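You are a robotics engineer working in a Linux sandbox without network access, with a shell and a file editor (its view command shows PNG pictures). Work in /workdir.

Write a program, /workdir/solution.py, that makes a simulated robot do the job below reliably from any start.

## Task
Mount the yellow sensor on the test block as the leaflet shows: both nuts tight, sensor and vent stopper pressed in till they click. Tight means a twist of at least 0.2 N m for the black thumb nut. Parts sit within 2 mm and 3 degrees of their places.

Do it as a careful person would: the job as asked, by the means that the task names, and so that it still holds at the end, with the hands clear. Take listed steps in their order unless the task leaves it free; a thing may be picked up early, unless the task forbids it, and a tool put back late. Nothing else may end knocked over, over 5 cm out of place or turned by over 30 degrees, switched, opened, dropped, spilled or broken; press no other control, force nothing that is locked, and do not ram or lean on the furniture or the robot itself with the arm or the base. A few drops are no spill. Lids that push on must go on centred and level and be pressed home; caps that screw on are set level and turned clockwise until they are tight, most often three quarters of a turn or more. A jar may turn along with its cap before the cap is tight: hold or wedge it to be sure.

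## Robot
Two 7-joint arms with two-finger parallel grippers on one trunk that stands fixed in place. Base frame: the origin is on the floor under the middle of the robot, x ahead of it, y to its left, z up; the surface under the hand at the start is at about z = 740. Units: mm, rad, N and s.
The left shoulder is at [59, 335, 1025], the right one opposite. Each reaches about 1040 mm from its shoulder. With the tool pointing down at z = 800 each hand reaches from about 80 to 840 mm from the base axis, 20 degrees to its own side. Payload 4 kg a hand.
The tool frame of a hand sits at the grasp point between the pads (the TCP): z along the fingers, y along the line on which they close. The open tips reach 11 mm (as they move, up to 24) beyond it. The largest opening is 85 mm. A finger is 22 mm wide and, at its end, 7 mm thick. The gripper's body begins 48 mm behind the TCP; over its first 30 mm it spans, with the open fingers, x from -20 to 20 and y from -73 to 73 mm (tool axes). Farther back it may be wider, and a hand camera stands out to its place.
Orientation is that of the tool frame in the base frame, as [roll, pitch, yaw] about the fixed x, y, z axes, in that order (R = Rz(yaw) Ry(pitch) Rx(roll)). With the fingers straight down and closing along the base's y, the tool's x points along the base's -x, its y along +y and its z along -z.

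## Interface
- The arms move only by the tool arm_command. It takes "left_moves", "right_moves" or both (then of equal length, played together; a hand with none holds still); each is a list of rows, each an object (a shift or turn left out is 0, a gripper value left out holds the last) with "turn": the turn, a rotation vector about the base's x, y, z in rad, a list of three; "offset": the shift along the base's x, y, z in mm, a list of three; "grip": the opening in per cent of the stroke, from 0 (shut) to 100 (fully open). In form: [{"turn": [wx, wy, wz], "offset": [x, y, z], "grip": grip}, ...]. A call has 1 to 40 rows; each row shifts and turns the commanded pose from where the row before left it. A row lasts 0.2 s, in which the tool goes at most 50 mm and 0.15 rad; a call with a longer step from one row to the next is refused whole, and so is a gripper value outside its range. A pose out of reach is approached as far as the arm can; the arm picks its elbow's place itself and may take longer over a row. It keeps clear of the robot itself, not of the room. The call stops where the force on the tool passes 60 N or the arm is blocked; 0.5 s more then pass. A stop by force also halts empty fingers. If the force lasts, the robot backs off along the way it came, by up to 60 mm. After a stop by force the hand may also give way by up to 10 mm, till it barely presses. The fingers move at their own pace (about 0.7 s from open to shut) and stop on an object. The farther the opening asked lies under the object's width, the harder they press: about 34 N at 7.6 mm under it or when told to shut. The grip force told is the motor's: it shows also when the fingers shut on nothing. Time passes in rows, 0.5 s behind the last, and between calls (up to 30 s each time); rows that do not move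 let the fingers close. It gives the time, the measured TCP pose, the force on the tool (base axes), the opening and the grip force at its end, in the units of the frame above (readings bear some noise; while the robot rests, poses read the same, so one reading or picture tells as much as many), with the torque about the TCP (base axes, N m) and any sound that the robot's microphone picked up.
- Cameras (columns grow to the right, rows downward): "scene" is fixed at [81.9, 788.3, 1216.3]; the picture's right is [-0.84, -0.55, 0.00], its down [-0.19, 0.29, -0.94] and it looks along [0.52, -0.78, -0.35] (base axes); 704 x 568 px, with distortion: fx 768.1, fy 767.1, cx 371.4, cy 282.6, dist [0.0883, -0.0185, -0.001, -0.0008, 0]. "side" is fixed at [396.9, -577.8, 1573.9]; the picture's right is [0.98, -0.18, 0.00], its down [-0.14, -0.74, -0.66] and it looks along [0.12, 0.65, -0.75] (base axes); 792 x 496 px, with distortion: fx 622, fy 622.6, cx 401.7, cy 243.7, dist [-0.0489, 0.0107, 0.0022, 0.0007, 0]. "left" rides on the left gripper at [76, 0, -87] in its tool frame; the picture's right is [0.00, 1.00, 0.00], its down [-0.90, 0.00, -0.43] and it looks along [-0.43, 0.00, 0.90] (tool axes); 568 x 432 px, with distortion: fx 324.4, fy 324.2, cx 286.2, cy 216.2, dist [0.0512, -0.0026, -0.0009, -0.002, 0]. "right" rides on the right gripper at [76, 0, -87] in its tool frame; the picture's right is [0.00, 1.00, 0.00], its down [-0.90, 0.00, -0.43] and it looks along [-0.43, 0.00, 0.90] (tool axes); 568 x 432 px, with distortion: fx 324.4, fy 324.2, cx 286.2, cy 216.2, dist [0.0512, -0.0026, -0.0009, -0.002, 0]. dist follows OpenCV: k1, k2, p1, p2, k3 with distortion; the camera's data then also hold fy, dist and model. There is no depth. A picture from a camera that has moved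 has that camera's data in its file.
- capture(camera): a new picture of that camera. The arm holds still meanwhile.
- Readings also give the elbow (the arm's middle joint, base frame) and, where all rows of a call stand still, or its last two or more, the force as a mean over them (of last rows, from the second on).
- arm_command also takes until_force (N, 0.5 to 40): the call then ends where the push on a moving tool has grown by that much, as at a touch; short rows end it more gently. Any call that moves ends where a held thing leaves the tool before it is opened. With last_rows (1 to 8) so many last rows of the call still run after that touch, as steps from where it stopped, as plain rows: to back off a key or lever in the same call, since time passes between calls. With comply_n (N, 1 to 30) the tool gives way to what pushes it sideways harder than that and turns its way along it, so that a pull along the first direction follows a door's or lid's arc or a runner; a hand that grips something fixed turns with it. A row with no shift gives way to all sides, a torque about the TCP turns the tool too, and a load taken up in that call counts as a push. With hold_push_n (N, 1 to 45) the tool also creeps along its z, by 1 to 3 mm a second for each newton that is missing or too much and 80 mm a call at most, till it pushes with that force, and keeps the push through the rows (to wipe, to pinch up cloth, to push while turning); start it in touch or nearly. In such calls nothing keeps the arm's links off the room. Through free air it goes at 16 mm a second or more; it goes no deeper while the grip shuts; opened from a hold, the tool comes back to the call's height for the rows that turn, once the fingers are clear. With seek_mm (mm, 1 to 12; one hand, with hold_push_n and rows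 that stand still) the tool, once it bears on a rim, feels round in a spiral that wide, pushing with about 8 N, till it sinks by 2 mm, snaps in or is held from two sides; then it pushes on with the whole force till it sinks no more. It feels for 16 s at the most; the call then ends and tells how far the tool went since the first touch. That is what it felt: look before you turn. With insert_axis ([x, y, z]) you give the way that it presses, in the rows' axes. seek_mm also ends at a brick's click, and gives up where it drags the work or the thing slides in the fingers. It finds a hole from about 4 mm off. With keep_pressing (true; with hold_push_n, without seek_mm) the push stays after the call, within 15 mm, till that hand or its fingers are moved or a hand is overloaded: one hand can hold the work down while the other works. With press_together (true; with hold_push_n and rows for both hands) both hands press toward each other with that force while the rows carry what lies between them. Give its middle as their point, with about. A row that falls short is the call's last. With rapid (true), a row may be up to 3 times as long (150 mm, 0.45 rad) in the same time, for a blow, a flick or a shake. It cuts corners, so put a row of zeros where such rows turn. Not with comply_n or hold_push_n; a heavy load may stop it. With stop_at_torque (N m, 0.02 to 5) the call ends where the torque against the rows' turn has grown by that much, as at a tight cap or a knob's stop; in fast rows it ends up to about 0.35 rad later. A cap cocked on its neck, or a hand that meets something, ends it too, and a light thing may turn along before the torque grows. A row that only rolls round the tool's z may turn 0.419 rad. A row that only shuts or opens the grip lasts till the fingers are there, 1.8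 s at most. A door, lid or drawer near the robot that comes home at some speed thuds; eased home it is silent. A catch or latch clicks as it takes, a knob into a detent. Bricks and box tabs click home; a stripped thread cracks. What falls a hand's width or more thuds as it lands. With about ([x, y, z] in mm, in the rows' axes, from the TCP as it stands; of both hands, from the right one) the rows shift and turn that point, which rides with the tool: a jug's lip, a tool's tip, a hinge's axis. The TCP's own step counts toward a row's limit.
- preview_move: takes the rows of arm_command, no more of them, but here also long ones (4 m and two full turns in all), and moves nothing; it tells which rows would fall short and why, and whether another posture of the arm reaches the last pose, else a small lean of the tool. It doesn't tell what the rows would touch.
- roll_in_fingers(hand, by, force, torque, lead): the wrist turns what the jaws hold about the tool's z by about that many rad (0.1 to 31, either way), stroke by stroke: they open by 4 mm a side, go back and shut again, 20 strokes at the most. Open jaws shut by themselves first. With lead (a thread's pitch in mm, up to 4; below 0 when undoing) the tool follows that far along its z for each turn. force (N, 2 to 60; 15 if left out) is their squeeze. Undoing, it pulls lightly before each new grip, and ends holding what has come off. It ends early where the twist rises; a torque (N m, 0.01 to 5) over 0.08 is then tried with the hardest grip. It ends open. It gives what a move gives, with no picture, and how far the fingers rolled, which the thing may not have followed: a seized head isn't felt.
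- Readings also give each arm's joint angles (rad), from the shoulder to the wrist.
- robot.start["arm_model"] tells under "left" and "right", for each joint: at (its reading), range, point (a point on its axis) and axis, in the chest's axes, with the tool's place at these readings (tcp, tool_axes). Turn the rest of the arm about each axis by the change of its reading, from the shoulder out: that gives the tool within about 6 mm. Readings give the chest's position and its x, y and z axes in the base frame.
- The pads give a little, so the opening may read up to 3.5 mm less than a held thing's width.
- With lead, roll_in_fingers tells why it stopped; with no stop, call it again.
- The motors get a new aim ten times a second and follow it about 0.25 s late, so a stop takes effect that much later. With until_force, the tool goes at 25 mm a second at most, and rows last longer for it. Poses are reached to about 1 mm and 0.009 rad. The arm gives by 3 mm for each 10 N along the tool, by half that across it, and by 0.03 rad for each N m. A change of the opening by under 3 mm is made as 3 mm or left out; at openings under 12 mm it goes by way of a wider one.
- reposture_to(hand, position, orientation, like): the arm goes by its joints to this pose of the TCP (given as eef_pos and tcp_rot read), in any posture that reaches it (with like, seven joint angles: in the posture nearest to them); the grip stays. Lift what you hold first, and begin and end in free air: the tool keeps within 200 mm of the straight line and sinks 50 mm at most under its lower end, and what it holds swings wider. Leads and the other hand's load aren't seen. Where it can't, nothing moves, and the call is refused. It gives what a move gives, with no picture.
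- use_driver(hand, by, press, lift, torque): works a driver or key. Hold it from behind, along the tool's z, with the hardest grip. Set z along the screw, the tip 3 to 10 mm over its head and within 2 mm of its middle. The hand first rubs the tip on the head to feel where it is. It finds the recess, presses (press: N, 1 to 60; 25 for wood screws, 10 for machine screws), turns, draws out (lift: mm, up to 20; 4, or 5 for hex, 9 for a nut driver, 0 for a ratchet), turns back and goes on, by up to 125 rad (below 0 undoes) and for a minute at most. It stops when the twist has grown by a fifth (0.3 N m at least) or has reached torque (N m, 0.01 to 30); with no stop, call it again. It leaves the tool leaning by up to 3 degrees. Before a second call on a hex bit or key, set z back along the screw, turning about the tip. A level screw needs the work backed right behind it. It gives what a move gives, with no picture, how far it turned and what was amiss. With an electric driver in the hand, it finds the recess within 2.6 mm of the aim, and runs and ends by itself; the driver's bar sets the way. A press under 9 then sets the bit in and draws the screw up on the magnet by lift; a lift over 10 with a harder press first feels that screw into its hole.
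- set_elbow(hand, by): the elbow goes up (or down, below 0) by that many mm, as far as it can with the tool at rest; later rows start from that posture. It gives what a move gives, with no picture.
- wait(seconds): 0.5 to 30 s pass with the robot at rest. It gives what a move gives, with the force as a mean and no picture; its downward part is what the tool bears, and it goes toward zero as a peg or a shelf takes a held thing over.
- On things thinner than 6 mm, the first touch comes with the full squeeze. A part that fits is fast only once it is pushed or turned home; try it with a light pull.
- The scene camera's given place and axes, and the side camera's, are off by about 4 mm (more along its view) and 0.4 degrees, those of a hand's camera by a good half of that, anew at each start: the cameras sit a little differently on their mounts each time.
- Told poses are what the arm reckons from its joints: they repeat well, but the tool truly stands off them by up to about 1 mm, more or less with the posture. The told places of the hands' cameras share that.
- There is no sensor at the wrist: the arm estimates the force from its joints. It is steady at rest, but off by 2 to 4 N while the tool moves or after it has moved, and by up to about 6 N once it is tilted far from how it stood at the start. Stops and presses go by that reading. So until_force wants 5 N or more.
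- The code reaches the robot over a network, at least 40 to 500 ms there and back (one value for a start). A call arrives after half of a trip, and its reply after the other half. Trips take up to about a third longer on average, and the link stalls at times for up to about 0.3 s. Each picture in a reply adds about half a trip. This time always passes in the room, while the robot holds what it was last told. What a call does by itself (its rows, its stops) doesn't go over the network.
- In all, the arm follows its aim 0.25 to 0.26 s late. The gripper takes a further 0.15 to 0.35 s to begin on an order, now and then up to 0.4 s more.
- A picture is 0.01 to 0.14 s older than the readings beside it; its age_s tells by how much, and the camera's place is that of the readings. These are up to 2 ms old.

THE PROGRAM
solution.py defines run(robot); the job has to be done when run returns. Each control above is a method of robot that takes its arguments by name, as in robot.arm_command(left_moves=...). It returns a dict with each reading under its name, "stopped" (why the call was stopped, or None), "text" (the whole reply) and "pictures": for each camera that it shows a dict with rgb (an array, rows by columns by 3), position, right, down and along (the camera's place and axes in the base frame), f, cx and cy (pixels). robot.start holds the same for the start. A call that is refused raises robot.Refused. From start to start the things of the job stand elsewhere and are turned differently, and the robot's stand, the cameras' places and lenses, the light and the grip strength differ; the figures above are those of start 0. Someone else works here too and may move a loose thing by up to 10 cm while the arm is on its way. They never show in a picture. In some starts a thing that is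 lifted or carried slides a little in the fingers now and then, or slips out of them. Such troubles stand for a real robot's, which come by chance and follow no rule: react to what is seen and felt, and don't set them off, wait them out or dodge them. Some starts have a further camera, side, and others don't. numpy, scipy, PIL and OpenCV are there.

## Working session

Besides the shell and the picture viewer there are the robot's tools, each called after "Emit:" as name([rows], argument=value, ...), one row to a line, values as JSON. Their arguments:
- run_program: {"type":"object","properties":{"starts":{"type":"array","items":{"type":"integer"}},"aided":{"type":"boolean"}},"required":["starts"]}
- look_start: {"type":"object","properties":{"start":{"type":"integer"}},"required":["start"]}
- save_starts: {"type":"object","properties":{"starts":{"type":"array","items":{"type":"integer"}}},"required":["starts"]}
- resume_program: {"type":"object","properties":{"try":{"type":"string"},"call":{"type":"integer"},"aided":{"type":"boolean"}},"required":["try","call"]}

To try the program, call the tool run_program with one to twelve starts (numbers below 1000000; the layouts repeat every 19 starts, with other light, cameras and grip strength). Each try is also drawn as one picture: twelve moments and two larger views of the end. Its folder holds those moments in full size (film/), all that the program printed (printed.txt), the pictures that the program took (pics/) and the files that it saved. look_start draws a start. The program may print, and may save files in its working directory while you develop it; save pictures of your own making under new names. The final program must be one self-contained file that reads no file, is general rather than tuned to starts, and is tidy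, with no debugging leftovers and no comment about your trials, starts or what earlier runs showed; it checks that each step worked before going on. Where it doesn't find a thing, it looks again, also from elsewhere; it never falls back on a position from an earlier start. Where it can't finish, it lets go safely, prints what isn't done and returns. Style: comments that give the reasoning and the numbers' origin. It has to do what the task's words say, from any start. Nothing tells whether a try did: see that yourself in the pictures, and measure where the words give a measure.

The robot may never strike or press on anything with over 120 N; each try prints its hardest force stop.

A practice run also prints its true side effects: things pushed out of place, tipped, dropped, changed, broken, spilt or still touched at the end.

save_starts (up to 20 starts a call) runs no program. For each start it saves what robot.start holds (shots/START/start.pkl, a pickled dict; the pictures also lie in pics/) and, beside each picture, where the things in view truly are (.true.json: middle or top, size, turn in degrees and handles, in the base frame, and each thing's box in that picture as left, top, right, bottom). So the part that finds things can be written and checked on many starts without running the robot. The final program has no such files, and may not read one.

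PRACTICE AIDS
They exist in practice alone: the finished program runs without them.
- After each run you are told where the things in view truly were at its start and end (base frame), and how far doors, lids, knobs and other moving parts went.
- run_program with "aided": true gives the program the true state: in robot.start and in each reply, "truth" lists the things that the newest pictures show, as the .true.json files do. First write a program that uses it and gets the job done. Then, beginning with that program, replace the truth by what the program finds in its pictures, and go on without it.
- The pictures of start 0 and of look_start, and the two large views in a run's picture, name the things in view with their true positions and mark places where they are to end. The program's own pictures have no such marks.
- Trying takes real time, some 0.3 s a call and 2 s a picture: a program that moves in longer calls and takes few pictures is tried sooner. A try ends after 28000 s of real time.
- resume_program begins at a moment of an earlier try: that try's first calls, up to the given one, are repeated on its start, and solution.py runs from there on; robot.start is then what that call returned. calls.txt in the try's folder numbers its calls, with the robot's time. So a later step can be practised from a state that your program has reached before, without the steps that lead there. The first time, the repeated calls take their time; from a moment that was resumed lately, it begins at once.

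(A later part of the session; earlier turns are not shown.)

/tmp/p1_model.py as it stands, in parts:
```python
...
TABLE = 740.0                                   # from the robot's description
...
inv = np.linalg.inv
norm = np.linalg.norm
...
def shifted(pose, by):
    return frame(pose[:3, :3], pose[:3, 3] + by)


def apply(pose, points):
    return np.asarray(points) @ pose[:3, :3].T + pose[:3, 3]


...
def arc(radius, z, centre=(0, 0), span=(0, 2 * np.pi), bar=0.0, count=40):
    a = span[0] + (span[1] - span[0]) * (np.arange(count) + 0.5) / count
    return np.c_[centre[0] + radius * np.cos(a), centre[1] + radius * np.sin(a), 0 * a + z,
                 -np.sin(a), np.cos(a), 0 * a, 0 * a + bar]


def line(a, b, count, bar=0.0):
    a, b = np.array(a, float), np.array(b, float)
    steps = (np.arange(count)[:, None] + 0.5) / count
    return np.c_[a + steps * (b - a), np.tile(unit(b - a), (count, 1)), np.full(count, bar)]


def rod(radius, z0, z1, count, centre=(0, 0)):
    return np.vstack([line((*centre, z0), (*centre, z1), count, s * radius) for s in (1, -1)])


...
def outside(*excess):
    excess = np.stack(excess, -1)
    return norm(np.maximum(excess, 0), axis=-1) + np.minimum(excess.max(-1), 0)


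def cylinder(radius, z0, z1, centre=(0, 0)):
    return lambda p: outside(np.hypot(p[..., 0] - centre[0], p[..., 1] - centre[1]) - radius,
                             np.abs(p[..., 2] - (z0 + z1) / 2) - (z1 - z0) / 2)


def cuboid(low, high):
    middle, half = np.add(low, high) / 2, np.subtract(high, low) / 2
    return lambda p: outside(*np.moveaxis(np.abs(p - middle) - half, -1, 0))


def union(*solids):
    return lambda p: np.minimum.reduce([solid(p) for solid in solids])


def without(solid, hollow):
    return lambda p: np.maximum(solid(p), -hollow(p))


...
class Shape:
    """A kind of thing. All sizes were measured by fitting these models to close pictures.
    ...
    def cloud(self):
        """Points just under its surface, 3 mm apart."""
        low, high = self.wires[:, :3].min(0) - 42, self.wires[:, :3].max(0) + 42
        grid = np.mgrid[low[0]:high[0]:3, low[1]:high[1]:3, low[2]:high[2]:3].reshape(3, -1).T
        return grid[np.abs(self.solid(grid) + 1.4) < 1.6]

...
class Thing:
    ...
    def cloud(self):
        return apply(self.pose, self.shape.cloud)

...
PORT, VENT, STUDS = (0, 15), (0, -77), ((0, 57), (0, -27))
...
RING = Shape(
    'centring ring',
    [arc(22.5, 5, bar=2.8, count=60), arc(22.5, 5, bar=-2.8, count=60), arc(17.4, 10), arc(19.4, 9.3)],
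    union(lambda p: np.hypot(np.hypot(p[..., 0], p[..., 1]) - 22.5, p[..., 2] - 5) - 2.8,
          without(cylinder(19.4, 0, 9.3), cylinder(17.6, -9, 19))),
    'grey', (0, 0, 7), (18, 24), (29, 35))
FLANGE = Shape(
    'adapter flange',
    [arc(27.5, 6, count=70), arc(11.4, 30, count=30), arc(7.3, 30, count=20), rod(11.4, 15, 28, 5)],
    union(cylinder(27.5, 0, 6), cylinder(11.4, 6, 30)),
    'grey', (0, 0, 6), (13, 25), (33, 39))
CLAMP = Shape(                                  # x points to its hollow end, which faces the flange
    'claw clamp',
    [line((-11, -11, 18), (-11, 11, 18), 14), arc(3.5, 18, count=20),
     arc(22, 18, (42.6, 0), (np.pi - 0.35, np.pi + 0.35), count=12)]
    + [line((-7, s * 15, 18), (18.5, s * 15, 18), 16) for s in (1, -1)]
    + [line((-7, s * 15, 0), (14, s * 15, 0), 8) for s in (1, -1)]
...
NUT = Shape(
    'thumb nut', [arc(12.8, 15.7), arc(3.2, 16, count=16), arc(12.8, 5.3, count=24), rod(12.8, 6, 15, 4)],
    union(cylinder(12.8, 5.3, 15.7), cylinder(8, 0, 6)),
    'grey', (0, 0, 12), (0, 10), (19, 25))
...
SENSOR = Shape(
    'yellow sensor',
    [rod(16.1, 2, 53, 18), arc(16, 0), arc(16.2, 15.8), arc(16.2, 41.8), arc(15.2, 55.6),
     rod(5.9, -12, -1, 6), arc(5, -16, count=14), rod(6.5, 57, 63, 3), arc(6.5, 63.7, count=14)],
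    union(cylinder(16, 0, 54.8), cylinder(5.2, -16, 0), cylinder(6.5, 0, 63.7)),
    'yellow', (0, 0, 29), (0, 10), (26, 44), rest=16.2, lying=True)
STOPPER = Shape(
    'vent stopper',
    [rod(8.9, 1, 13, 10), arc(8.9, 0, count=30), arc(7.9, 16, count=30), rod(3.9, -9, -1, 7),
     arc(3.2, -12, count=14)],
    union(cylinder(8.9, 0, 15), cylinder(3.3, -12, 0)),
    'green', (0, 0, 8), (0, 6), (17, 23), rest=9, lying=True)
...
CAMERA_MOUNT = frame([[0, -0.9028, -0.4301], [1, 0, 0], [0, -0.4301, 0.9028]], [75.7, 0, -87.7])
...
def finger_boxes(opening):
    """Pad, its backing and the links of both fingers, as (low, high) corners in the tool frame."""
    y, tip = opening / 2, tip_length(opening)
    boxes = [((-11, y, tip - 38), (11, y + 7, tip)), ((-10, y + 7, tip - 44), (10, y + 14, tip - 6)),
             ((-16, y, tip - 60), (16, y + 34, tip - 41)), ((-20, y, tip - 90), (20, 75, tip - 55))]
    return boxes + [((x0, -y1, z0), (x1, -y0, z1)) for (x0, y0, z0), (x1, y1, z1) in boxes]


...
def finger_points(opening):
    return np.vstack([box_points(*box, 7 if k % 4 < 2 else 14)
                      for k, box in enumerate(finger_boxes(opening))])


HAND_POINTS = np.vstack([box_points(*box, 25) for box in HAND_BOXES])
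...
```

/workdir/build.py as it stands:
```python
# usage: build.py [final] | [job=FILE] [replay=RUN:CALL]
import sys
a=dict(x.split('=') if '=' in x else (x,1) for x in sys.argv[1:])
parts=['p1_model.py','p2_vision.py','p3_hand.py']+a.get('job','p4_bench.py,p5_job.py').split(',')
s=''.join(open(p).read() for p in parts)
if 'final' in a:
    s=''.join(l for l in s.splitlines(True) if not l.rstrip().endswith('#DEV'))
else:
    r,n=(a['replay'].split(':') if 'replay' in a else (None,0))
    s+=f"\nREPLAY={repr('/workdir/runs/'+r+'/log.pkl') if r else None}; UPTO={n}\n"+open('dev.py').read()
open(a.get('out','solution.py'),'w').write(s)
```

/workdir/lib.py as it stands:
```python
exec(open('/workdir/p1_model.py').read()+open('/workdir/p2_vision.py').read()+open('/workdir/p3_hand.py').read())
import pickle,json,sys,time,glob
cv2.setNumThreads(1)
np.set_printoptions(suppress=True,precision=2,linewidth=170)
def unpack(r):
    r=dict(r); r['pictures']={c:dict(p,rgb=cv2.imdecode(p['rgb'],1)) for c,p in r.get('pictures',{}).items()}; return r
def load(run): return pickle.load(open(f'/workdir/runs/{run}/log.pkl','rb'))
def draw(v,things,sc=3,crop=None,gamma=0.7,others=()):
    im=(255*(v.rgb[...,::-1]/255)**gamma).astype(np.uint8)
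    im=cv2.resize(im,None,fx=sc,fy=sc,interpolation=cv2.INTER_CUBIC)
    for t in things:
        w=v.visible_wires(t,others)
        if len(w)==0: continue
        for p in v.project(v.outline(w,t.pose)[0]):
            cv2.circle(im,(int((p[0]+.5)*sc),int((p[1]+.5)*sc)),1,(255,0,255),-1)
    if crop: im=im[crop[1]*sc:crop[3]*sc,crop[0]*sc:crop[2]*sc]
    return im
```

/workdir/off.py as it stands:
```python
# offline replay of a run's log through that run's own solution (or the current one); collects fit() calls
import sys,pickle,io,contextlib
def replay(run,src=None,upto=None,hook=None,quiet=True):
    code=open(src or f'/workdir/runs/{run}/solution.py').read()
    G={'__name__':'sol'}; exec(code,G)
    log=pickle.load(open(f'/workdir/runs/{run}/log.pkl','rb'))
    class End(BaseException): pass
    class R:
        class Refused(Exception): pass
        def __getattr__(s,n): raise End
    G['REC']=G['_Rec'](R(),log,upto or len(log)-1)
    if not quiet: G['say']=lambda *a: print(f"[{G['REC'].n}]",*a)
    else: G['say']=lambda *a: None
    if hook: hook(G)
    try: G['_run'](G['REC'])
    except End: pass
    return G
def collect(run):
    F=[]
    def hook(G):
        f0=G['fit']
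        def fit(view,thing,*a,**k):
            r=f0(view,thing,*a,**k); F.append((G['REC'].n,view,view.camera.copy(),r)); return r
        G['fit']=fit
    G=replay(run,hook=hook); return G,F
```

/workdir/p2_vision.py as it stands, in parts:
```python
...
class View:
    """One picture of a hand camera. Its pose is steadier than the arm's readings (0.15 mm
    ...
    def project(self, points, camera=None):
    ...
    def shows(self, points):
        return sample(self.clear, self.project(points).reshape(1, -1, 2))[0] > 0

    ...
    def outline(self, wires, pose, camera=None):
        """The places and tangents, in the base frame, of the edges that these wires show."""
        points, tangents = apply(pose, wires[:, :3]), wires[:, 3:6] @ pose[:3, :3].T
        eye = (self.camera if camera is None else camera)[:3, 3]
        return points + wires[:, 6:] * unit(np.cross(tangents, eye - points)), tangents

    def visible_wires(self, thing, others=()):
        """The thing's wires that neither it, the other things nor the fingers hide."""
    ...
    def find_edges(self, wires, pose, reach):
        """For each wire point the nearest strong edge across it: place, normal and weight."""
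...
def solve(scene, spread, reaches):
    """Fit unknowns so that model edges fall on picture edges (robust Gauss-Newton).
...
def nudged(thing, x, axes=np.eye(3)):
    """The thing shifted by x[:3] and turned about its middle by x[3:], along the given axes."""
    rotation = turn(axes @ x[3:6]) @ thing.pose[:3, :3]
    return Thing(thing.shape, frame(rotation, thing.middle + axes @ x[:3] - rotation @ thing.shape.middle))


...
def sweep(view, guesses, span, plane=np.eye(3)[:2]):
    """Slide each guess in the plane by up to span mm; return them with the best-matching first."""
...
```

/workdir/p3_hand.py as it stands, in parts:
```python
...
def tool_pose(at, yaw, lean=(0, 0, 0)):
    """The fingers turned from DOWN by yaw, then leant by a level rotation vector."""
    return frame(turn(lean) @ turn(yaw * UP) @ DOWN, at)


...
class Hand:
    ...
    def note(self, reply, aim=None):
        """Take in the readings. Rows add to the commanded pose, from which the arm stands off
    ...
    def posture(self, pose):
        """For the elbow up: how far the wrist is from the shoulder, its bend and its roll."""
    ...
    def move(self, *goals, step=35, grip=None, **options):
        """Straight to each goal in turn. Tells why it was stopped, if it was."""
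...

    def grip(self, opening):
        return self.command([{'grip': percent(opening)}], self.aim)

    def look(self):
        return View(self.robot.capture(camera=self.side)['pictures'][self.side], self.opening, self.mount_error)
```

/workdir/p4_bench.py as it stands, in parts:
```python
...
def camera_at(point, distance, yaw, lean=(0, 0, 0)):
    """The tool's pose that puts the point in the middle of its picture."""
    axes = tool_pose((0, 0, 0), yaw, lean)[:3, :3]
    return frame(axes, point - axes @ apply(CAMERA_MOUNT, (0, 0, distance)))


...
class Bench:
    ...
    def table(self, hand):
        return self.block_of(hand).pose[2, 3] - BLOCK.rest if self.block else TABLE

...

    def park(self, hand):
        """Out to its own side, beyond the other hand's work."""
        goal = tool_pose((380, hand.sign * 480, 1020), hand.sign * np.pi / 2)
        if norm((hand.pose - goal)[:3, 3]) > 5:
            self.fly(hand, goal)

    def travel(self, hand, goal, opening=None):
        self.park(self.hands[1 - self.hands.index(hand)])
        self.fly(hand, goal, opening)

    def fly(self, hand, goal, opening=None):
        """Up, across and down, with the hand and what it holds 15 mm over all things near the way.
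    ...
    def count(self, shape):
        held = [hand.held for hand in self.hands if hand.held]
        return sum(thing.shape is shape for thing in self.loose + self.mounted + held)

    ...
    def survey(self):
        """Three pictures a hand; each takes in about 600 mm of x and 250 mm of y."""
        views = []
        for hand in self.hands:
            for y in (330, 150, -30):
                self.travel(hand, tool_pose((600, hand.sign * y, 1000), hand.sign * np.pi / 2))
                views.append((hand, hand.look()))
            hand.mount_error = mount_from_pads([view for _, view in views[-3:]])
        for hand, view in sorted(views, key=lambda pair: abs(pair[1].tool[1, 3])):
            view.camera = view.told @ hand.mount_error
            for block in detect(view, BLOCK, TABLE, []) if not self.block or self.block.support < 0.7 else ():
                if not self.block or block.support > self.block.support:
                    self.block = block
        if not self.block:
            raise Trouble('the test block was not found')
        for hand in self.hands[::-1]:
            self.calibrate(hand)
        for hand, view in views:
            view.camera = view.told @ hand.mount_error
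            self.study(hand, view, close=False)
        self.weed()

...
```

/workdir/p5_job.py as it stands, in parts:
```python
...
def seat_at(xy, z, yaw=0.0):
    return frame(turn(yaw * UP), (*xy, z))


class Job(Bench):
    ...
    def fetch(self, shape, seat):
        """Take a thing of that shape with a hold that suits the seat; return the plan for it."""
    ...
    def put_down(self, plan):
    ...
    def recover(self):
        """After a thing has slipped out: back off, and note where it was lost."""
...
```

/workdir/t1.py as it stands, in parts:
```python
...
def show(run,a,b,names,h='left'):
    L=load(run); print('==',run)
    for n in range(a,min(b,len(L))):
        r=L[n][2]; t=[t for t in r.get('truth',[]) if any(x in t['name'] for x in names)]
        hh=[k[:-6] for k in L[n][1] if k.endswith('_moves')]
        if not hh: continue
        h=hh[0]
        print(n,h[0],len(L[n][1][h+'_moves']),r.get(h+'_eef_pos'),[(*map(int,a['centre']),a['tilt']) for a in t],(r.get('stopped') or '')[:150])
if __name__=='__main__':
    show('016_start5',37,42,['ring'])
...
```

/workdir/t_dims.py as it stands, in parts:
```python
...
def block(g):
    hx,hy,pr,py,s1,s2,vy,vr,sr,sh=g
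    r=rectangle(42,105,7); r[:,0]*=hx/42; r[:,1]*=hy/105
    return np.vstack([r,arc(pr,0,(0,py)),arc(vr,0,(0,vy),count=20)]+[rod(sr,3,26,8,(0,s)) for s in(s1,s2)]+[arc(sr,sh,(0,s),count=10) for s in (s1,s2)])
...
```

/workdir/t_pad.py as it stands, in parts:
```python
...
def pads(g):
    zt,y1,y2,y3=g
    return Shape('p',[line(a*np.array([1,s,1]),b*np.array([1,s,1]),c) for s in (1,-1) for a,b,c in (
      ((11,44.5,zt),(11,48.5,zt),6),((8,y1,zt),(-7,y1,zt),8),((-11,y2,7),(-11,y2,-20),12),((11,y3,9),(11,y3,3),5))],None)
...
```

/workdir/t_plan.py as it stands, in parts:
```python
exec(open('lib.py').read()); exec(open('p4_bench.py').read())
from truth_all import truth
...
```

View /workdir/v/a.png

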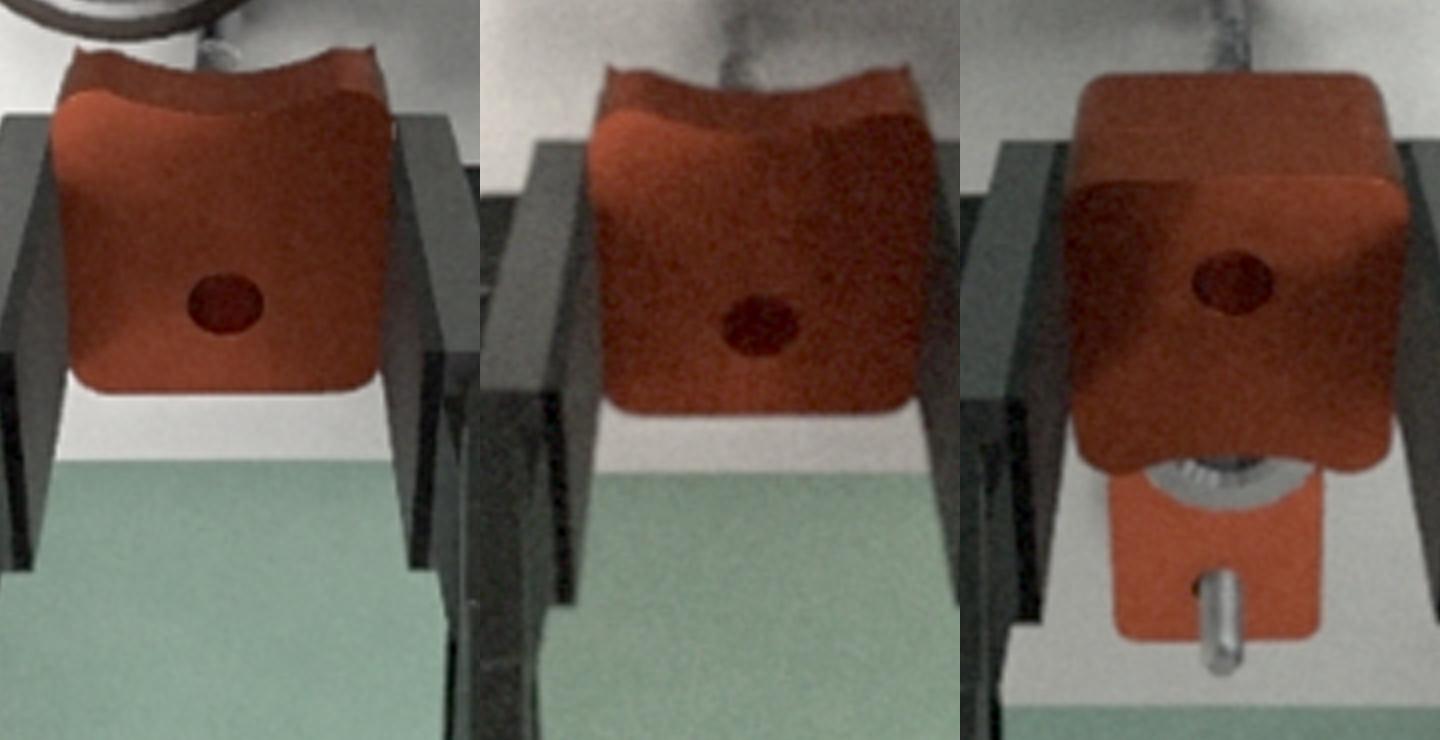

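```bash
cd /workdir && cat > t4.py <<'E'
exec(open('lib.py').read())
ims=[]
for run,P,cand in (('015_start0',(373,-19,749),range(67,100)),('016_start12',(494,3,755),range(67,400))):
    L=load(run); best=[]
    for n in cand:
        if L[n][0]!='capture': continue
        v=View(list(unpack(L[n][2])['pictures'].values())[0],85,np.eye(4))
        d=norm(v.camera[:3,3]-P); 
        if v.shows(np.array([P]))[0] and d<230: best.append((n,v,d))
    print([(n,round(d)) for n,v,d in best])
    seen=[]
    for n,v,d in best:
        if any(norm(v.camera[:3,3]-c)<40 for c in seen): continue
        seen.append(v.camera[:3,3])
        x,y=v.project(np.array(P,float)).astype(int); x=np.clip(x,50,518); y=np.clip(y,50,382)
        im=draw(v,[],4,(x-50,y-50,x+50,y+50),0.6); cv2.putText(im,f'{run} {n}',(5,15),0,.5,(0,255,255)); ims.append(im)
ims=ims[:8]; ims+=[0*ims[0]]*(8-len(ims))
cv2.imwrite('v/a.png',np.vstack([np.hstack(ims[:4]),np.hstack(ims[4:])]))
E
python3 t4.py
```

```text
[(98, 187)]
[(127, 176), (184, 174), (241, 177), (298, 177), (347, 180), (398, 180)]
```

View /workdir/v/a.png

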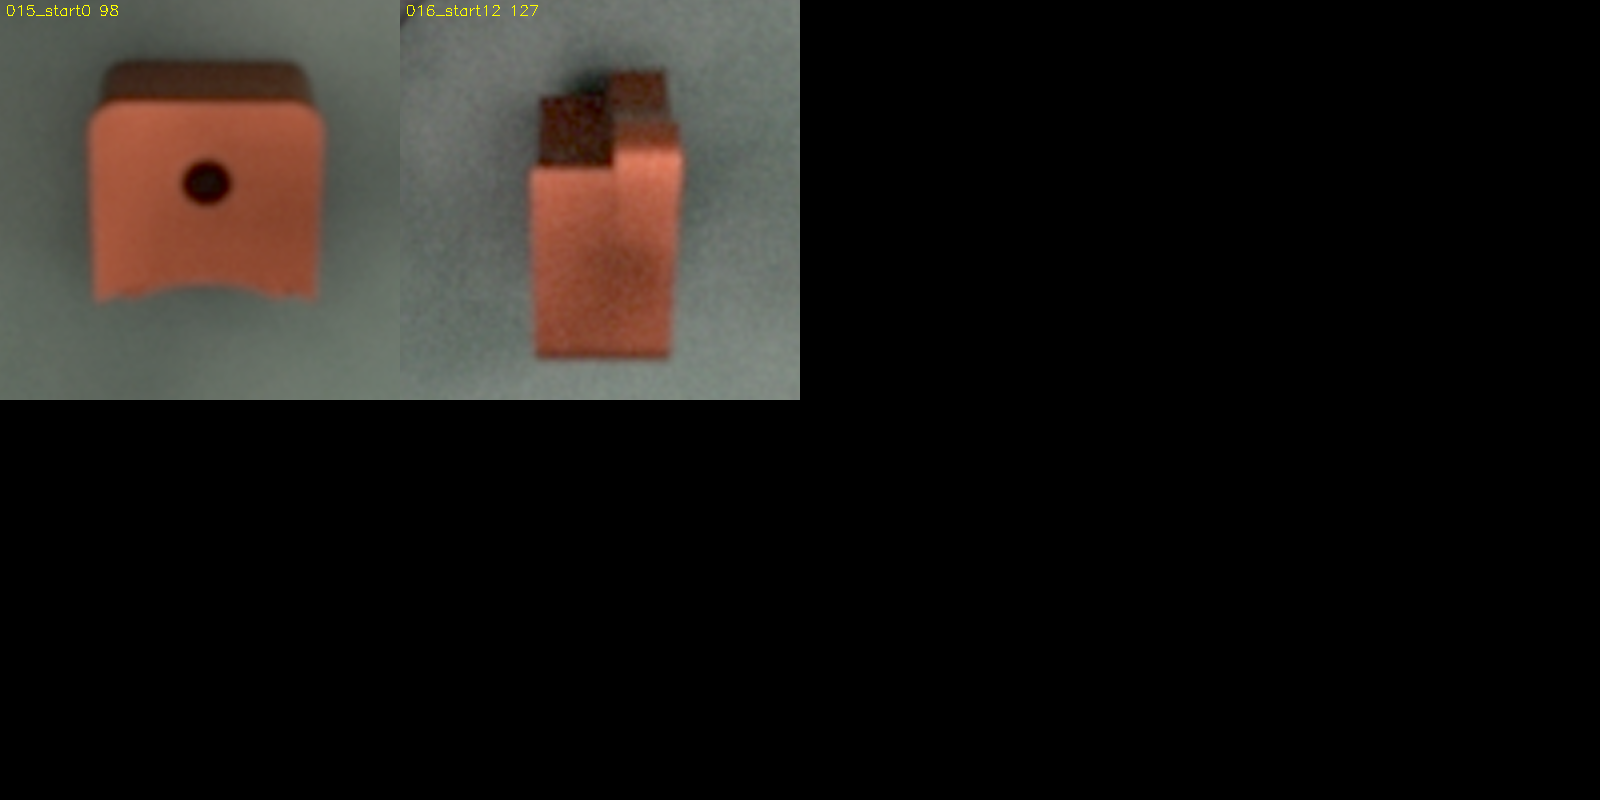

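```bash
cd /workdir
python3 - <<'E'
def sub(f,a,b):
    s=open(f).read(); assert s.count(a)==1,(f,a,s.count(a)); open(f,'w').write(s.replace(a,b))
sub('p3_hand.py','''    def grip(self, opening):''','''    def reposture(self, goal):
        """By the joints to the goal, into the posture that this program reckons with: shoulder
        forward, elbow up. From other postures, straight moves run into the joints' stops."""
        try:
            self.note(self.robot.reposture_to(
                hand=self.side, position=goal[:3, 3].tolist(),
                orientation=Rotation.from_matrix(goal[:3, :3]).as_euler('xyz').tolist(),
                like=[0, 0.3, 0, 1.5, 0, 1.3, float(self.posture(goal)[2])]), goal)
        except self.robot.Refused:
            self.move(goal)

    def grip(self, opening):''')
sub('p4_bench.py','''        views = []
        for hand in self.hands:
            for y in (330, 150, -30):''','''        views = []
        for hand in self.hands:
            hand.reposture(self.parking(hand))
        for hand in self.hands:
            for y in (330, 150, -30):''')
sub('p4_bench.py','''    def park(self, hand):
        """Out to its own side, beyond the other hand's work."""
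        goal = tool_pose((380, hand.sign * 480, 1020), hand.sign * np.pi / 2)
        if norm((hand.pose - goal)[:3, 3]) > 5:
            self.fly(hand, goal)
''','''    def parking(self, hand):
        """Out on its own side, beyond the other hand's work."""
        return tool_pose((380, hand.sign * 480, 1020), hand.sign * np.pi / 2)

    def park(self, hand):
        if norm((hand.pose - self.parking(hand))[:3, 3]) > 5:
            self.fly(hand, self.parking(hand))
''')
E
cat > x_show.py <<'E'

def run(robot):
    job = Job(robot); job.last_seen = np.array([600, 0, TABLE])
    job.survey()
    rec = []
    for shape, seat in ((CLAMP, seat_at(STUDS[0], 0, -np.pi/2)), (NUT, seat_at(STUDS[0], 25)), (FLANGE, seat_at(PORT, 4)), (RING, seat_at(PORT, 0)), (STOPPER, seat_at(VENT, 0)), (SENSOR, seat_at(PORT, 34))):
        try:
            plan = job.fetch(shape, seat); hand = plan.hand; other = job.hands[1 - job.hands.index(hand)]
            s = hand.sign; P = np.array([480., 0, 960])
            job.travel(hand, tool_pose(P, 0))
            for yaw in (np.pi / 2, np.pi / 4, 0, -np.pi / 4, -np.pi/2):
                axes = tool_pose(P, s * yaw, (-s * 1.2, 0, 0))
                hand.move(shifted(axes, P - apply(axes, hand.held.middle)))
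                point = apply(hand.pose, hand.held.middle)
                for lean in (0.0, 0.5, 1.0):
                    other.move(camera_at(point, 170, s * np.pi / 2, (s * lean, 0, 0)))
                    v = other.look()
                    rec.append((REC.n, shape.name, hand.pose @ hand.held.pose, other.mount_error, hand.pose, hand.opening))
                other.move(shifted(other.aim, (0, -s * 60, 60)))
            job.park(other)
            hand.move(tool_pose(P, 0))
            job.put_down(plan._replace(place=plan.pick, stage=Thing(shape, plan.pick @ plan.hold.pose)))
        except Dropped:
            job.recover()
        _pk.dump(rec, open('rec.pkl', 'wb'))
E
python3 - <<'E'
exec(open('/workdir/lib.py').read())
for s in (1,-1):
  for lean in (0,.5,1.):
    p=camera_at=None
E
python3 - <<'E'
exec(open('/workdir/lib.py').read()); exec(open('/workdir/p4_bench.py').read())
P=np.array([480.,0,960])
for s in (1,-1):
  print(tool_pose(P,0,(-s*1.2,0,0))[:3,2])
  for cy in (np.pi/2,-np.pi/2):
   for lean in (0,.5,1.):
    p=camera_at(P,170,s*cy,(s*lean,0,0)); pts=apply(p,np.vstack([HAND_POINTS,finger_points(85)]))
    g=min(norm(pts[:,None]-apply(shifted(tool_pose(P,s*y,(-s*1.2,0,0)),-14*tool_pose(P,0,(-s*1.2,0,0))[:3,2]),np.vstack([HAND_POINTS,finger_points(40)]))[None],axis=-1).min() for y in np.arange(-2,3)*np.pi/4)
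    print(s,round(cy,1),lean,p[:3,3],(p@CAMERA_MOUNT)[:3,2],round(g))
E
```

```text
[ 0.   -0.93 -0.36]
1 1.6 0 [ 480.      2.58 1025.78] [ 0.    0.43 -0.9 ] 7
1 1.6 0.5 [ 480.    -29.27 1018.96] [ 0.    0.81 -0.59] 32
1 1.6 1.0 [480.   -53.95 997.71] [ 0.    0.99 -0.13] 39
1 -1.6 0 [ 480.     -2.58 1025.78] [ 0.   -0.43 -0.9 ] 11
1 -1.6 0.5 [ 480.    -33.8  1016.49] [ 0.    0.06 -1.  ] 35
1 -1.6 1.0 [480.   -56.74 993.37] [ 0.    0.53 -0.85] 39
[ 0.    0.93 -0.36]
-1 1.6 0 [ 480.     -2.58 1025.78] [ 0.   -0.43 -0.9 ] 7
-1 1.6 0.5 [ 480.     29.27 1018.96] [ 0.   -0.81 -0.59] 32
-1 1.6 1.0 [480.    53.95 997.71] [ 0.   -0.99 -0.13] 39
-1 -1.6 0 [ 480.      2.58 1025.78] [ 0.    0.43 -0.9 ] 11
-1 -1.6 0.5 [ 480.     33.8  1016.49] [ 0.   -0.06 -1.  ] 35
-1 -1.6 1.0 [480.    56.74 993.37] [ 0.   -0.53 -0.85] 39
```

```bash
cd /workdir && sed -i 's/for lean in (0.0, 0.5, 1.0)/for lean in (0.3, 0.7, 1.05)/' x_show.py && python3 build.py job=p4_bench.py,p5_job.py,x_show.py && python3 -c "exec(open('solution.py').read())" && echo ok
```

```text
ok
```

Emit:
run_program(starts=[9], aided=true)

```text
start 9: the program ran to its end; ended at 725 s after 394 calls; force stops 0; side effects: none; picture: runs/017_start9/film.png
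truly, at the start (base frame, mm): centring ring middle [434.0, 8.0, 745.0], turned -13.0 degrees; adapter flange middle [745.0, -23.0, 755.0], turned -127.0 degrees; claw clamp middle [594.0, -147.0, 749.0], turned -4.0 degrees; claw clamp middle [481.0, -153.0, 749.0], turned -120.0 degrees; black thumb nut middle [715.0, -188.0, 748.0], turned 1.0 degrees; black thumb nut middle [684.0, -119.0, 748.0], turned 122.0 degrees; yellow sensor middle [814.0, 275.0, 756.0], turned -110.0 degrees; vent stopper middle [461.0, 201.0, 749.0], turned 49.0 degrees; sensor stand middle [720.0, 140.0, 751.0], turned -90.0 degrees
truly, at the end (base frame, mm): centring ring middle [434.0, 7.0, 745.0], turned -14.0 degrees; adapter flange middle [531.0, -282.0, 755.0], turned 142.0 degrees; claw clamp middle [594.0, -147.0, 749.0], turned -4.0 degrees; claw clamp middle [481.0, -153.0, 749.0], turned -120.0 degrees; black thumb nut middle [714.0, -187.0, 748.0], turned 0.0 degrees; black thumb nut middle [684.0, -119.0, 748.0], turned 122.0 degrees; yellow sensor middle [530.0, 325.0, 756.0], turned 30.0 degrees; vent stopper middle [464.0, 196.0, 749.0], turned -38.0 degrees; red scrap tray middle [610.0, 510.0, 754.0], turned -90.0 degrees; sensor stand middle [720.0, 140.0, 751.0], turned -90.0 degrees; silver end plate middle [430.0, -660.0, 755.0], turned -90.0 degrees; black middle plate middle [430.0, -780.0, 745.0], turned -90.0 degrees; thin stator middle [530.0, -780.0, 749.0], turned -90.0 degrees
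cpu 40 calls 394
```

```bash
cd /workdir && cat > t4.py <<'E'
exec(open('lib.py').read())
L=load('017_start9'); rec=pickle.load(open('runs/017_start9/rec.pkl','rb'))
S={s.name:s for s in (CLAMP,NUT,FLANGE,RING,STOPPER,SENSOR)}
rows=[]
for name in sys.argv[1:]:
    ims=[]
    R=[r for r in rec if name in r[1]]
    for k in (0,1,2,6,8,12,14):
        n,nm,pose,me,hp,op=R[k]
        v=View(list(unpack(L[n][2])['pictures'].values())[0],85,me); t=Thing(S[nm],pose)
        x,y=v.project(apply(pose,S[nm].cloud.mean(0))).astype(int); w={'clamp':48,'nut':38,'flange':64,'ring':64,'stopper':38,'sensor':90}[name]
        im=draw(v,[],4,(x-w,y-w,x+w,y+w),0.55); ims.append(cv2.resize(im,(256,256),interpolation=cv2.INTER_AREA))
    rows.append(np.hstack(ims))
cv2.imwrite('v/a.png',np.vstack(rows))
E
python3 t4.py clamp nut flange ring stopper
```

```text
(no output)
```

View /workdir/v/a.png

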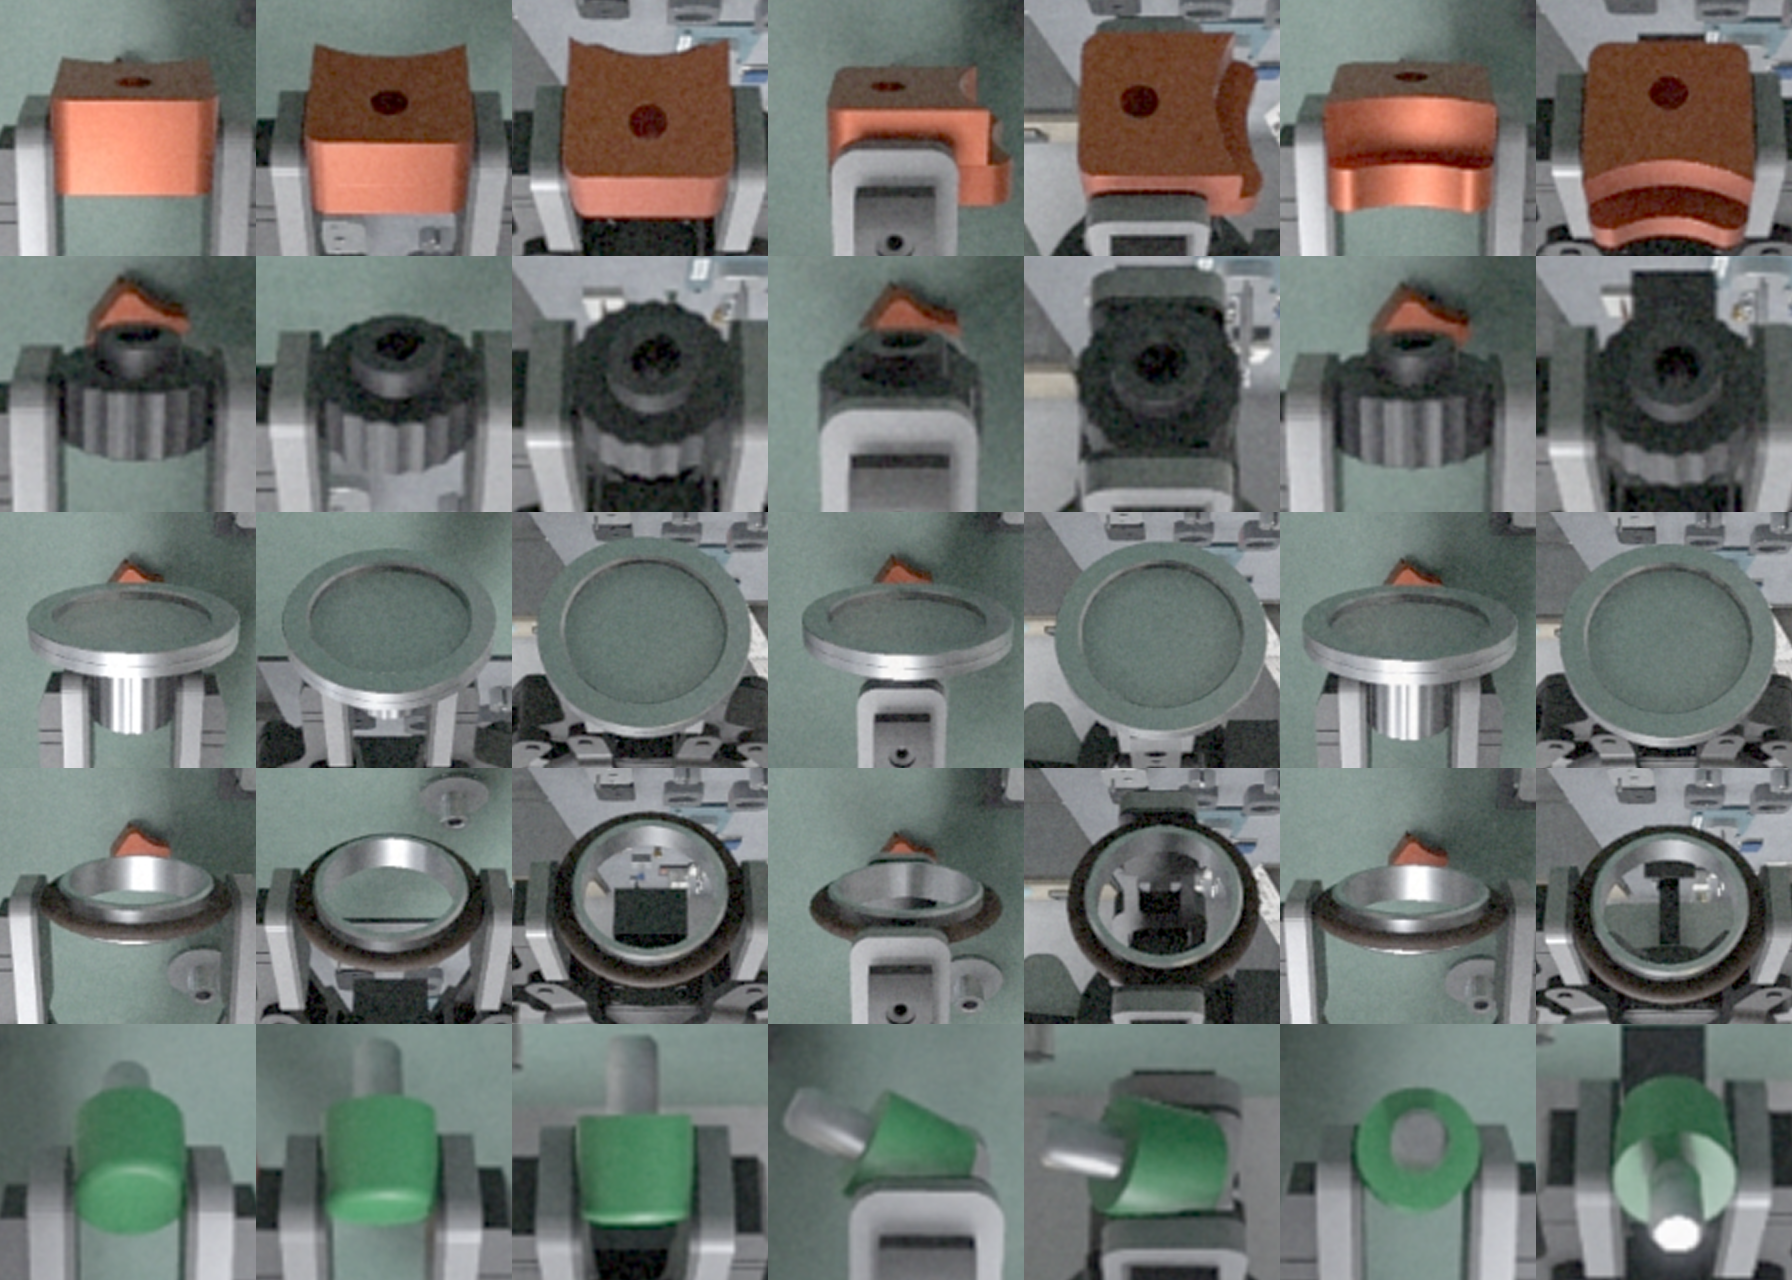

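```bash
cd /workdir && cat > collect.py <<'E'
# collects close views of parts from runs into obs/<run>.pkl: kinds hand / table / sits
import off,sys,pickle,os,numpy as np,io,contextlib
os.makedirs('obs',exist_ok=True)
for run in sys.argv[1:]:
    O=[]
    def hook(G):
        J=G['Job']; ih,pk,st=J.in_hand,J.pick,J.sits; inv=np.linalg.inv
        S={}
        lk=G['Hand'].look
        def look(s):
            v=lk(s); S['last']=(G['REC'].n,s.mount_error.copy(),s.opening); return v
        G['Hand'].look=look
        def pick(s,plan,thing):
            O.append(dict(kind='table',n=S['last'][0],mount=S['last'][1],opening=S['last'][2],name=thing.shape.name,pose=thing.pose.copy(),table=s.table(plan.hand)))
            r=pk(s,plan,thing)
            if r:
                rep=G['REC'].log[-2][2]; S['grip']=(plan.hold.pose.copy(),np.array(rep[plan.hand.side+'_eef_pos'])-plan.pick[:3,3],plan.pick.copy(),rep,plan.hand.side); S['first']=True
            return r
        def in_hand(s,hand,view):
            hold,dev,pickp,rep,side=S['grip']
            prior=inv(G['shifted'](pickp,dev*(0,0,1)))@pickp@hold
            O.append(dict(kind='hand',n=S['last'][0],mount=S['last'][1],opening=S['last'][2],name=hand.held.shape.name,held=prior,first=S['first'],
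               truth=[t for t in G['REC'].last['truth'] if hand.held.shape.name in t['name']],truth0=[t for t in rep['truth'] if hand.held.shape.name in t['name']],tcp0=rep[side+'_eef_pos'],pick=pickp))
            S['first']=False
            return ih(s,hand,view)
        def sits(s,hand,shape,seat,*a):
            r=st(s,hand,shape,seat,*a)
            O.append(dict(kind='sits',n=S['last'][0],mount=S['last'][1],opening=S['last'][2],name=shape.name,seat=seat,block=hand.block.pose.copy(),mounted=[(t.shape.name,t.pose) for t in s.mounted],truth=[t for t in G['REC'].last['truth'] if shape.name in t['name']]))
            return r
        J.in_hand,J.pick,J.sits=in_hand,pick,sits
    with contextlib.redirect_stdout(io.StringIO()): G=off.replay(run,hook=hook,upto=260 if run=='016_start12' else None)
    for o in O: o['pic']=list(G['REC'].log[o['n']][2]['pictures'].values())[0]; o['run']=run
    pickle.dump(O,open(f'obs/{run}.pkl','wb')); print(run,len(O))
E
(python3 collect.py 015_start0 015_start1 015_start2 016_start3 016_start4 016_start5 016_start6 2>&1 | tail -8) & (python3 collect.py 016_start7 016_start8 016_start9 016_start10 016_start11 016_start12 2>&1 | tail -8); wait
```

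```text
016_start7 26
016_start8 13
016_start9 4
016_start10 14
016_start11 26
016_start12 17
015_start0 34
015_start1 2
015_start2 28
016_start3 26
016_start4 16
016_start5 4
016_start6 31
```

```bash
cd /workdir && cat > t_dims2.py <<'E'
exec(open('lib.py').read())
def slab(low, high, corner):
    middle, half = np.add(low, high) / 2, np.subtract(high, low) / 2
    def d(p):
        q=np.abs(p-middle)-half
        return outside(outside(q[...,0]+corner,q[...,1]+corner)-corner,q[...,2])
    return d
def clamp(back=11,hw=15,H=18,L=10.7,hole=3.5,apex=20.6,R=22,front=22.5,c=3,fapex=14.3,FR=28.3):
    fa=np.arcsin(14/FR); fx=fapex+FR-np.sqrt(FR**2-hw**2); W=[]
    for z in (0,H):
        W+=[line((-back,-11,z),(-back,11,z),12),arc(hole,z,count=18)]+[arc(c,z,(c-back,s*(hw-c)),(s*np.pi/2,s*np.pi),count=3) for s in (1,-1)]
        W+=[line((-7,s*hw,z),(18,s*hw,z),12) for s in (1,-1)]
    for z in (L,H):
        W+=[arc(R,z,(apex+R,0),(np.pi-0.35,np.pi+0.35),count=10)]+[arc(c,z,(front-c,s*(hw-c)),(0,s*1.5),count=4) for s in (1,-1)]
    W+=[arc(FR,0,(fapex+FR,0),(np.pi-fa,np.pi+fa),count=16)]
    for s in (1,-1):
        W+=[rod(c,1,H-1,8,(c-back,s*(hw-c))),rod(c,L+1,H-1,3,(front-c,s*(hw-c))),line((fx,s*hw,1),(fx,s*hw,L-1),5)]
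    return W,without(slab((-back,-hw,0),(front,hw,H),c),union(cylinder(R,-9,29,(apex+R,0)),cylinder(FR,-9,L,(fapex+FR,0))))
def nut(R=12.8,top=15.7,under=5.3,hole=3.2,hub=7,bore=4,R2=12.8,R3=12.8,ht=16,z0=0):
    return [arc(R,top),arc(hole,ht,count=16),arc(R2,under,count=32),rod(R3,6,15,5),arc(hub,z0,count=24),arc(bore,0,count=14),rod(hub,1,4,2)],union(cylinder(12.3,5.5,15.5),cylinder(6.5,0.3,6))
def flange(R=27.5,T=6,hub=11.4,H=30,bore=7.3,R0=27.5,rec=20,hr=11.4):
    return [arc(R,T,count=70),arc(hub,H,count=30),arc(bore,30,count=20),rod(hr,13,28,6),arc(R0,0,count=50),arc(rec,0,count=40)],union(cylinder(27.2,0.3,5.7),cylinder(11,6,29.5))
def ring(core=22.5,rho=2.8,inner=17.4,outer=19.4,hi=5,ho=4.3):
    return [arc(core,5,bar=s*rho,count=60) for s in (1,-1)]+[arc(r,5+s*h) for s in (1,-1) for r,h in ((inner,hi),(outer,ho))],union(lambda p: np.hypot(np.hypot(p[...,0],p[...,1])-core,p[...,2]-5)-rho+.1,without(cylinder(19.2,.9,9.1),cylinder(17.8,-9,19)))
def stopper(R=8.9,R0=8.9,R1=7.9,H=16,stem=3.9,tip=3.2,L=12):
    return [rod(R,1,13,10),arc(R0,0,count=30),arc(R1,H,count=30),rod(stem,-9,-1,7),arc(tip,-L,count=14)],union(cylinder(8.6,0.2,14.5),cylinder(3.2,-11.5,0))
def sensor(R=16.1,R0=16,a=15.8,b=41.8,R1=15.2,H=55.6,stem=5.9,tip=5,L=16,con=6.5,top=63.7):
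    return [rod(R,2,53,18),arc(R0,0),arc(16.2,a),arc(16.2,b),arc(R1,H),rod(stem,-12,-1,6),arc(tip,-L,count=14),rod(con,57,63,3),arc(con,top,count=14)],union(cylinder(15.8,0.2,54.5),cylinder(5,-15.7,0),cylinder(6.3,0,63.3))
M={'clamp':(clamp,CLAMP),'nut':(nut,NUT),'flange':(flange,FLANGE),'ring':(ring,RING),'stopper':(stopper,STOPPER),'sensor':(sensor,SENSOR)}
def mkview(o): return View(dict(o['pic'],rgb=cv2.imdecode(o['pic']['rgb'],1)),o['opening'],o['mount'])
def slide(o):
    "true shift in the tool frame since the grip"
    v=o['view']; a=min(o['truth0'],key=lambda t:norm(np.array(t['centre'])-o['tcp0'])); b=min(o['truth'],key=lambda t:norm(np.array(t['centre'])-v.tool[:3,3]))
    return (np.array(b['centre'])-v.tool[:3,3])@v.tool[:3,:3]-(np.array(a['centre'])-o['tcp0'])@o['pick'][:3,:3]
def observations(key,kinds=('hand','table')):
    O=[o for f in sorted(glob.glob('obs/*.pkl')) for o in pickle.load(open(f,'rb')) if key in o['name'] and o['kind'] in kinds]
    return O
if __name__=='__main__':
  import inspect
  for key in sys.argv[1:]:
    make,base=M[key]; names=list(inspect.signature(make).parameters); p0=np.array(make.__defaults__,float); p=p0.copy()
    def shape(p): W,s=make(*p); return Shape(base.name,W,s,middle=base.middle)
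    obs=[]
    for o in observations(key):
        if o['kind']=='hand' and not o['first']: continue
        v=o['view']=mkview(o)
        if o['kind']=='hand':
            if norm(slide(o))>2.2: continue
            obs.append([v,v.tool@o['held'],v.tool[:3,:3],np.array([1.5,.4,.6,.004,.004,.004]),'h'])
        elif o['run'] not in('016_start12',) and not (o['run']=='015_start0' and o['n']==98): obs.append([v,o['pose'],np.eye(3),np.array([3,3,.4,.001,.001,.2]),'t'])
    L=load('017_start9')
    for n,nm,pose,me,hp,op in pickle.load(open('runs/017_start9/rec.pkl','rb')):
        if key not in nm: continue
        v=View(list(unpack(L[n][2])['pictures'].values())[0],85,me)
        fing=Thing(Shape('f',[line((0,0,0),(1,0,0),1)],union(*[cuboid(*b) for b in finger_boxes(op)])),hp)
        t=Thing(shape(p),pose); t=sweep(v,[t],3,v.camera[:3,:2].T)
        if t: obs.append([v,t[0].pose,np.eye(3),np.array([1.5,1.5,1.5,.01,.01,.01]),'s',[fing]])
    X=np.zeros((len(obs),6))
    for reach in (4,3,2,2,2):
        A=np.eye(len(p))/1.0**2; g=(p-p0)/1.0**2; back=[]; sup={}
        shapes=[shape(p)]+[shape(p+1e-3*e) for e in np.eye(len(p))]
        for o,x in zip(obs,X):
            v,pose,axes,sp=o[:4]; t=nudged(Thing(shapes[0],pose),x,axes)
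            W=shapes[0].wires; vis=v.visible_wires(t,o[5] if len(o)>5 else ()); idx=np.array([np.flatnonzero((W==w).all(1))[0] for w in vis],int)
            if len(idx)<10: back.append(None); continue
            px,nr,tr=v.find_edges(W[idx],t.pose,reach)
            f=lambda s,ps:((v.project(v.outline(s.wires[idx],ps)[0])-px)*nr).sum(1)
            m=f(shapes[0],t.pose); w=tr/(1+(m/max(.6,reach/4))**2)
            Jp=np.array([(f(s,t.pose)-m)/1e-3 for s in shapes[1:]]).T
            Jx=np.array([(f(shapes[0],nudged(Thing(shapes[0],pose),x+1e-3*sp*e,axes).pose)-m)/1e-3 for e in np.eye(6)]).T
            B=inv(Jx.T@(Jx*w[:,None])+np.eye(6)); C=Jp.T@(Jx*w[:,None]); gx=Jx.T@(w*m)+x/sp
            A+=Jp.T@(Jp*w[:,None])-C@B@C.T; g+=Jp.T@(w*m)-C@B@gx; back.append((B,C,gx))
            sup.setdefault(o[4],[]).append(np.mean(tr*np.exp(-.5*(m/.8)**2)))
        dp=-np.linalg.solve(A,g); p=p+dp
        for k,b in enumerate(back):
            if b: X[k]+=-(b[0]@(b[2]+b[1].T@dp))*obs[k][3]
    print(key,' '.join(f'{n}={a:.2f}' for n,a in zip(names,p)),{k:(len(s),round(np.mean(s),2)) for k,s in sup.items()})
    H=np.array([x for x,o in zip(X,obs) if o[4]=='h']); print('   hand mean',H.mean(0)[:3],'sd',H.std(0)[:3])
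E
(python3 t_dims2.py clamp nut flange) & python3 t_dims2.py ring stopper sensor; wait
```

```text
ring core=22.24 rho=2.84 inner=17.35 outer=19.88 hi=5.02 ho=4.22 {'t': (15, np.float64(0.72)), 'h': (13, np.float64(0.67)), 's': (15, np.float64(0.64))}
   hand mean [-0.16  0.01  0.02] sd [0.4  0.04 0.33]
stopper R=9.02 R0=8.99 R1=8.01 H=15.92 stem=3.95 tip=3.02 L=12.15 {'t': (7, np.float64(0.62)), 'h': (7, np.float64(0.86)), 's': (15, np.float64(0.7))}
   hand mean [ 0.51  0.01 -0.08] sd [0.52 0.08 0.11]
sensor R=16.05 R0=15.86 a=15.84 b=42.07 R1=15.16 H=55.55 stem=6.04 tip=5.01 L=16.07 con=6.31 top=63.84 {'t': (7, np.float64(0.73)), 'h': (7, np.float64(0.76)), 's': (15, np.float64(0.75))}
   hand mean [ 0.22 -0.02  0.07] sd [0.53 0.04 0.25]
clamp back=10.94 hw=14.96 H=18.23 L=10.50 hole=3.45 apex=20.50 R=22.10 front=22.93 c=4.32 fapex=14.15 FR=29.39 {'t': (24, np.float64(0.87)), 'h': (23, np.float64(0.78)), 's': (15, np.float64(0.82))}
   hand mean [ 0.12 -0.02  0.11] sd [0.77 0.13 0.32]
nut R=12.57 top=15.87 under=5.13 hole=3.33 hub=6.92 bore=3.66 R2=12.62 R3=13.16 ht=15.88 z0=0.11 {'t': (17, np.float64(0.76)), 'h': (15, np.float64(0.64)), 's': (15, np.float64(0.59))}
   hand mean [-0.07  0.02  0.18] sd [0.62 0.07 0.23]
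flange R=27.56 T=5.99 hub=11.12 H=29.94 bore=7.31 R0=27.51 rec=20.27 hr=11.64 {'t': (9, np.float64(0.79)), 'h': (10, np.float64(0.77)), 's': (15, np.float64(0.67))}
   hand mean [-0.28  0.03  0.22] sd [0.82 0.16 0.23]
```

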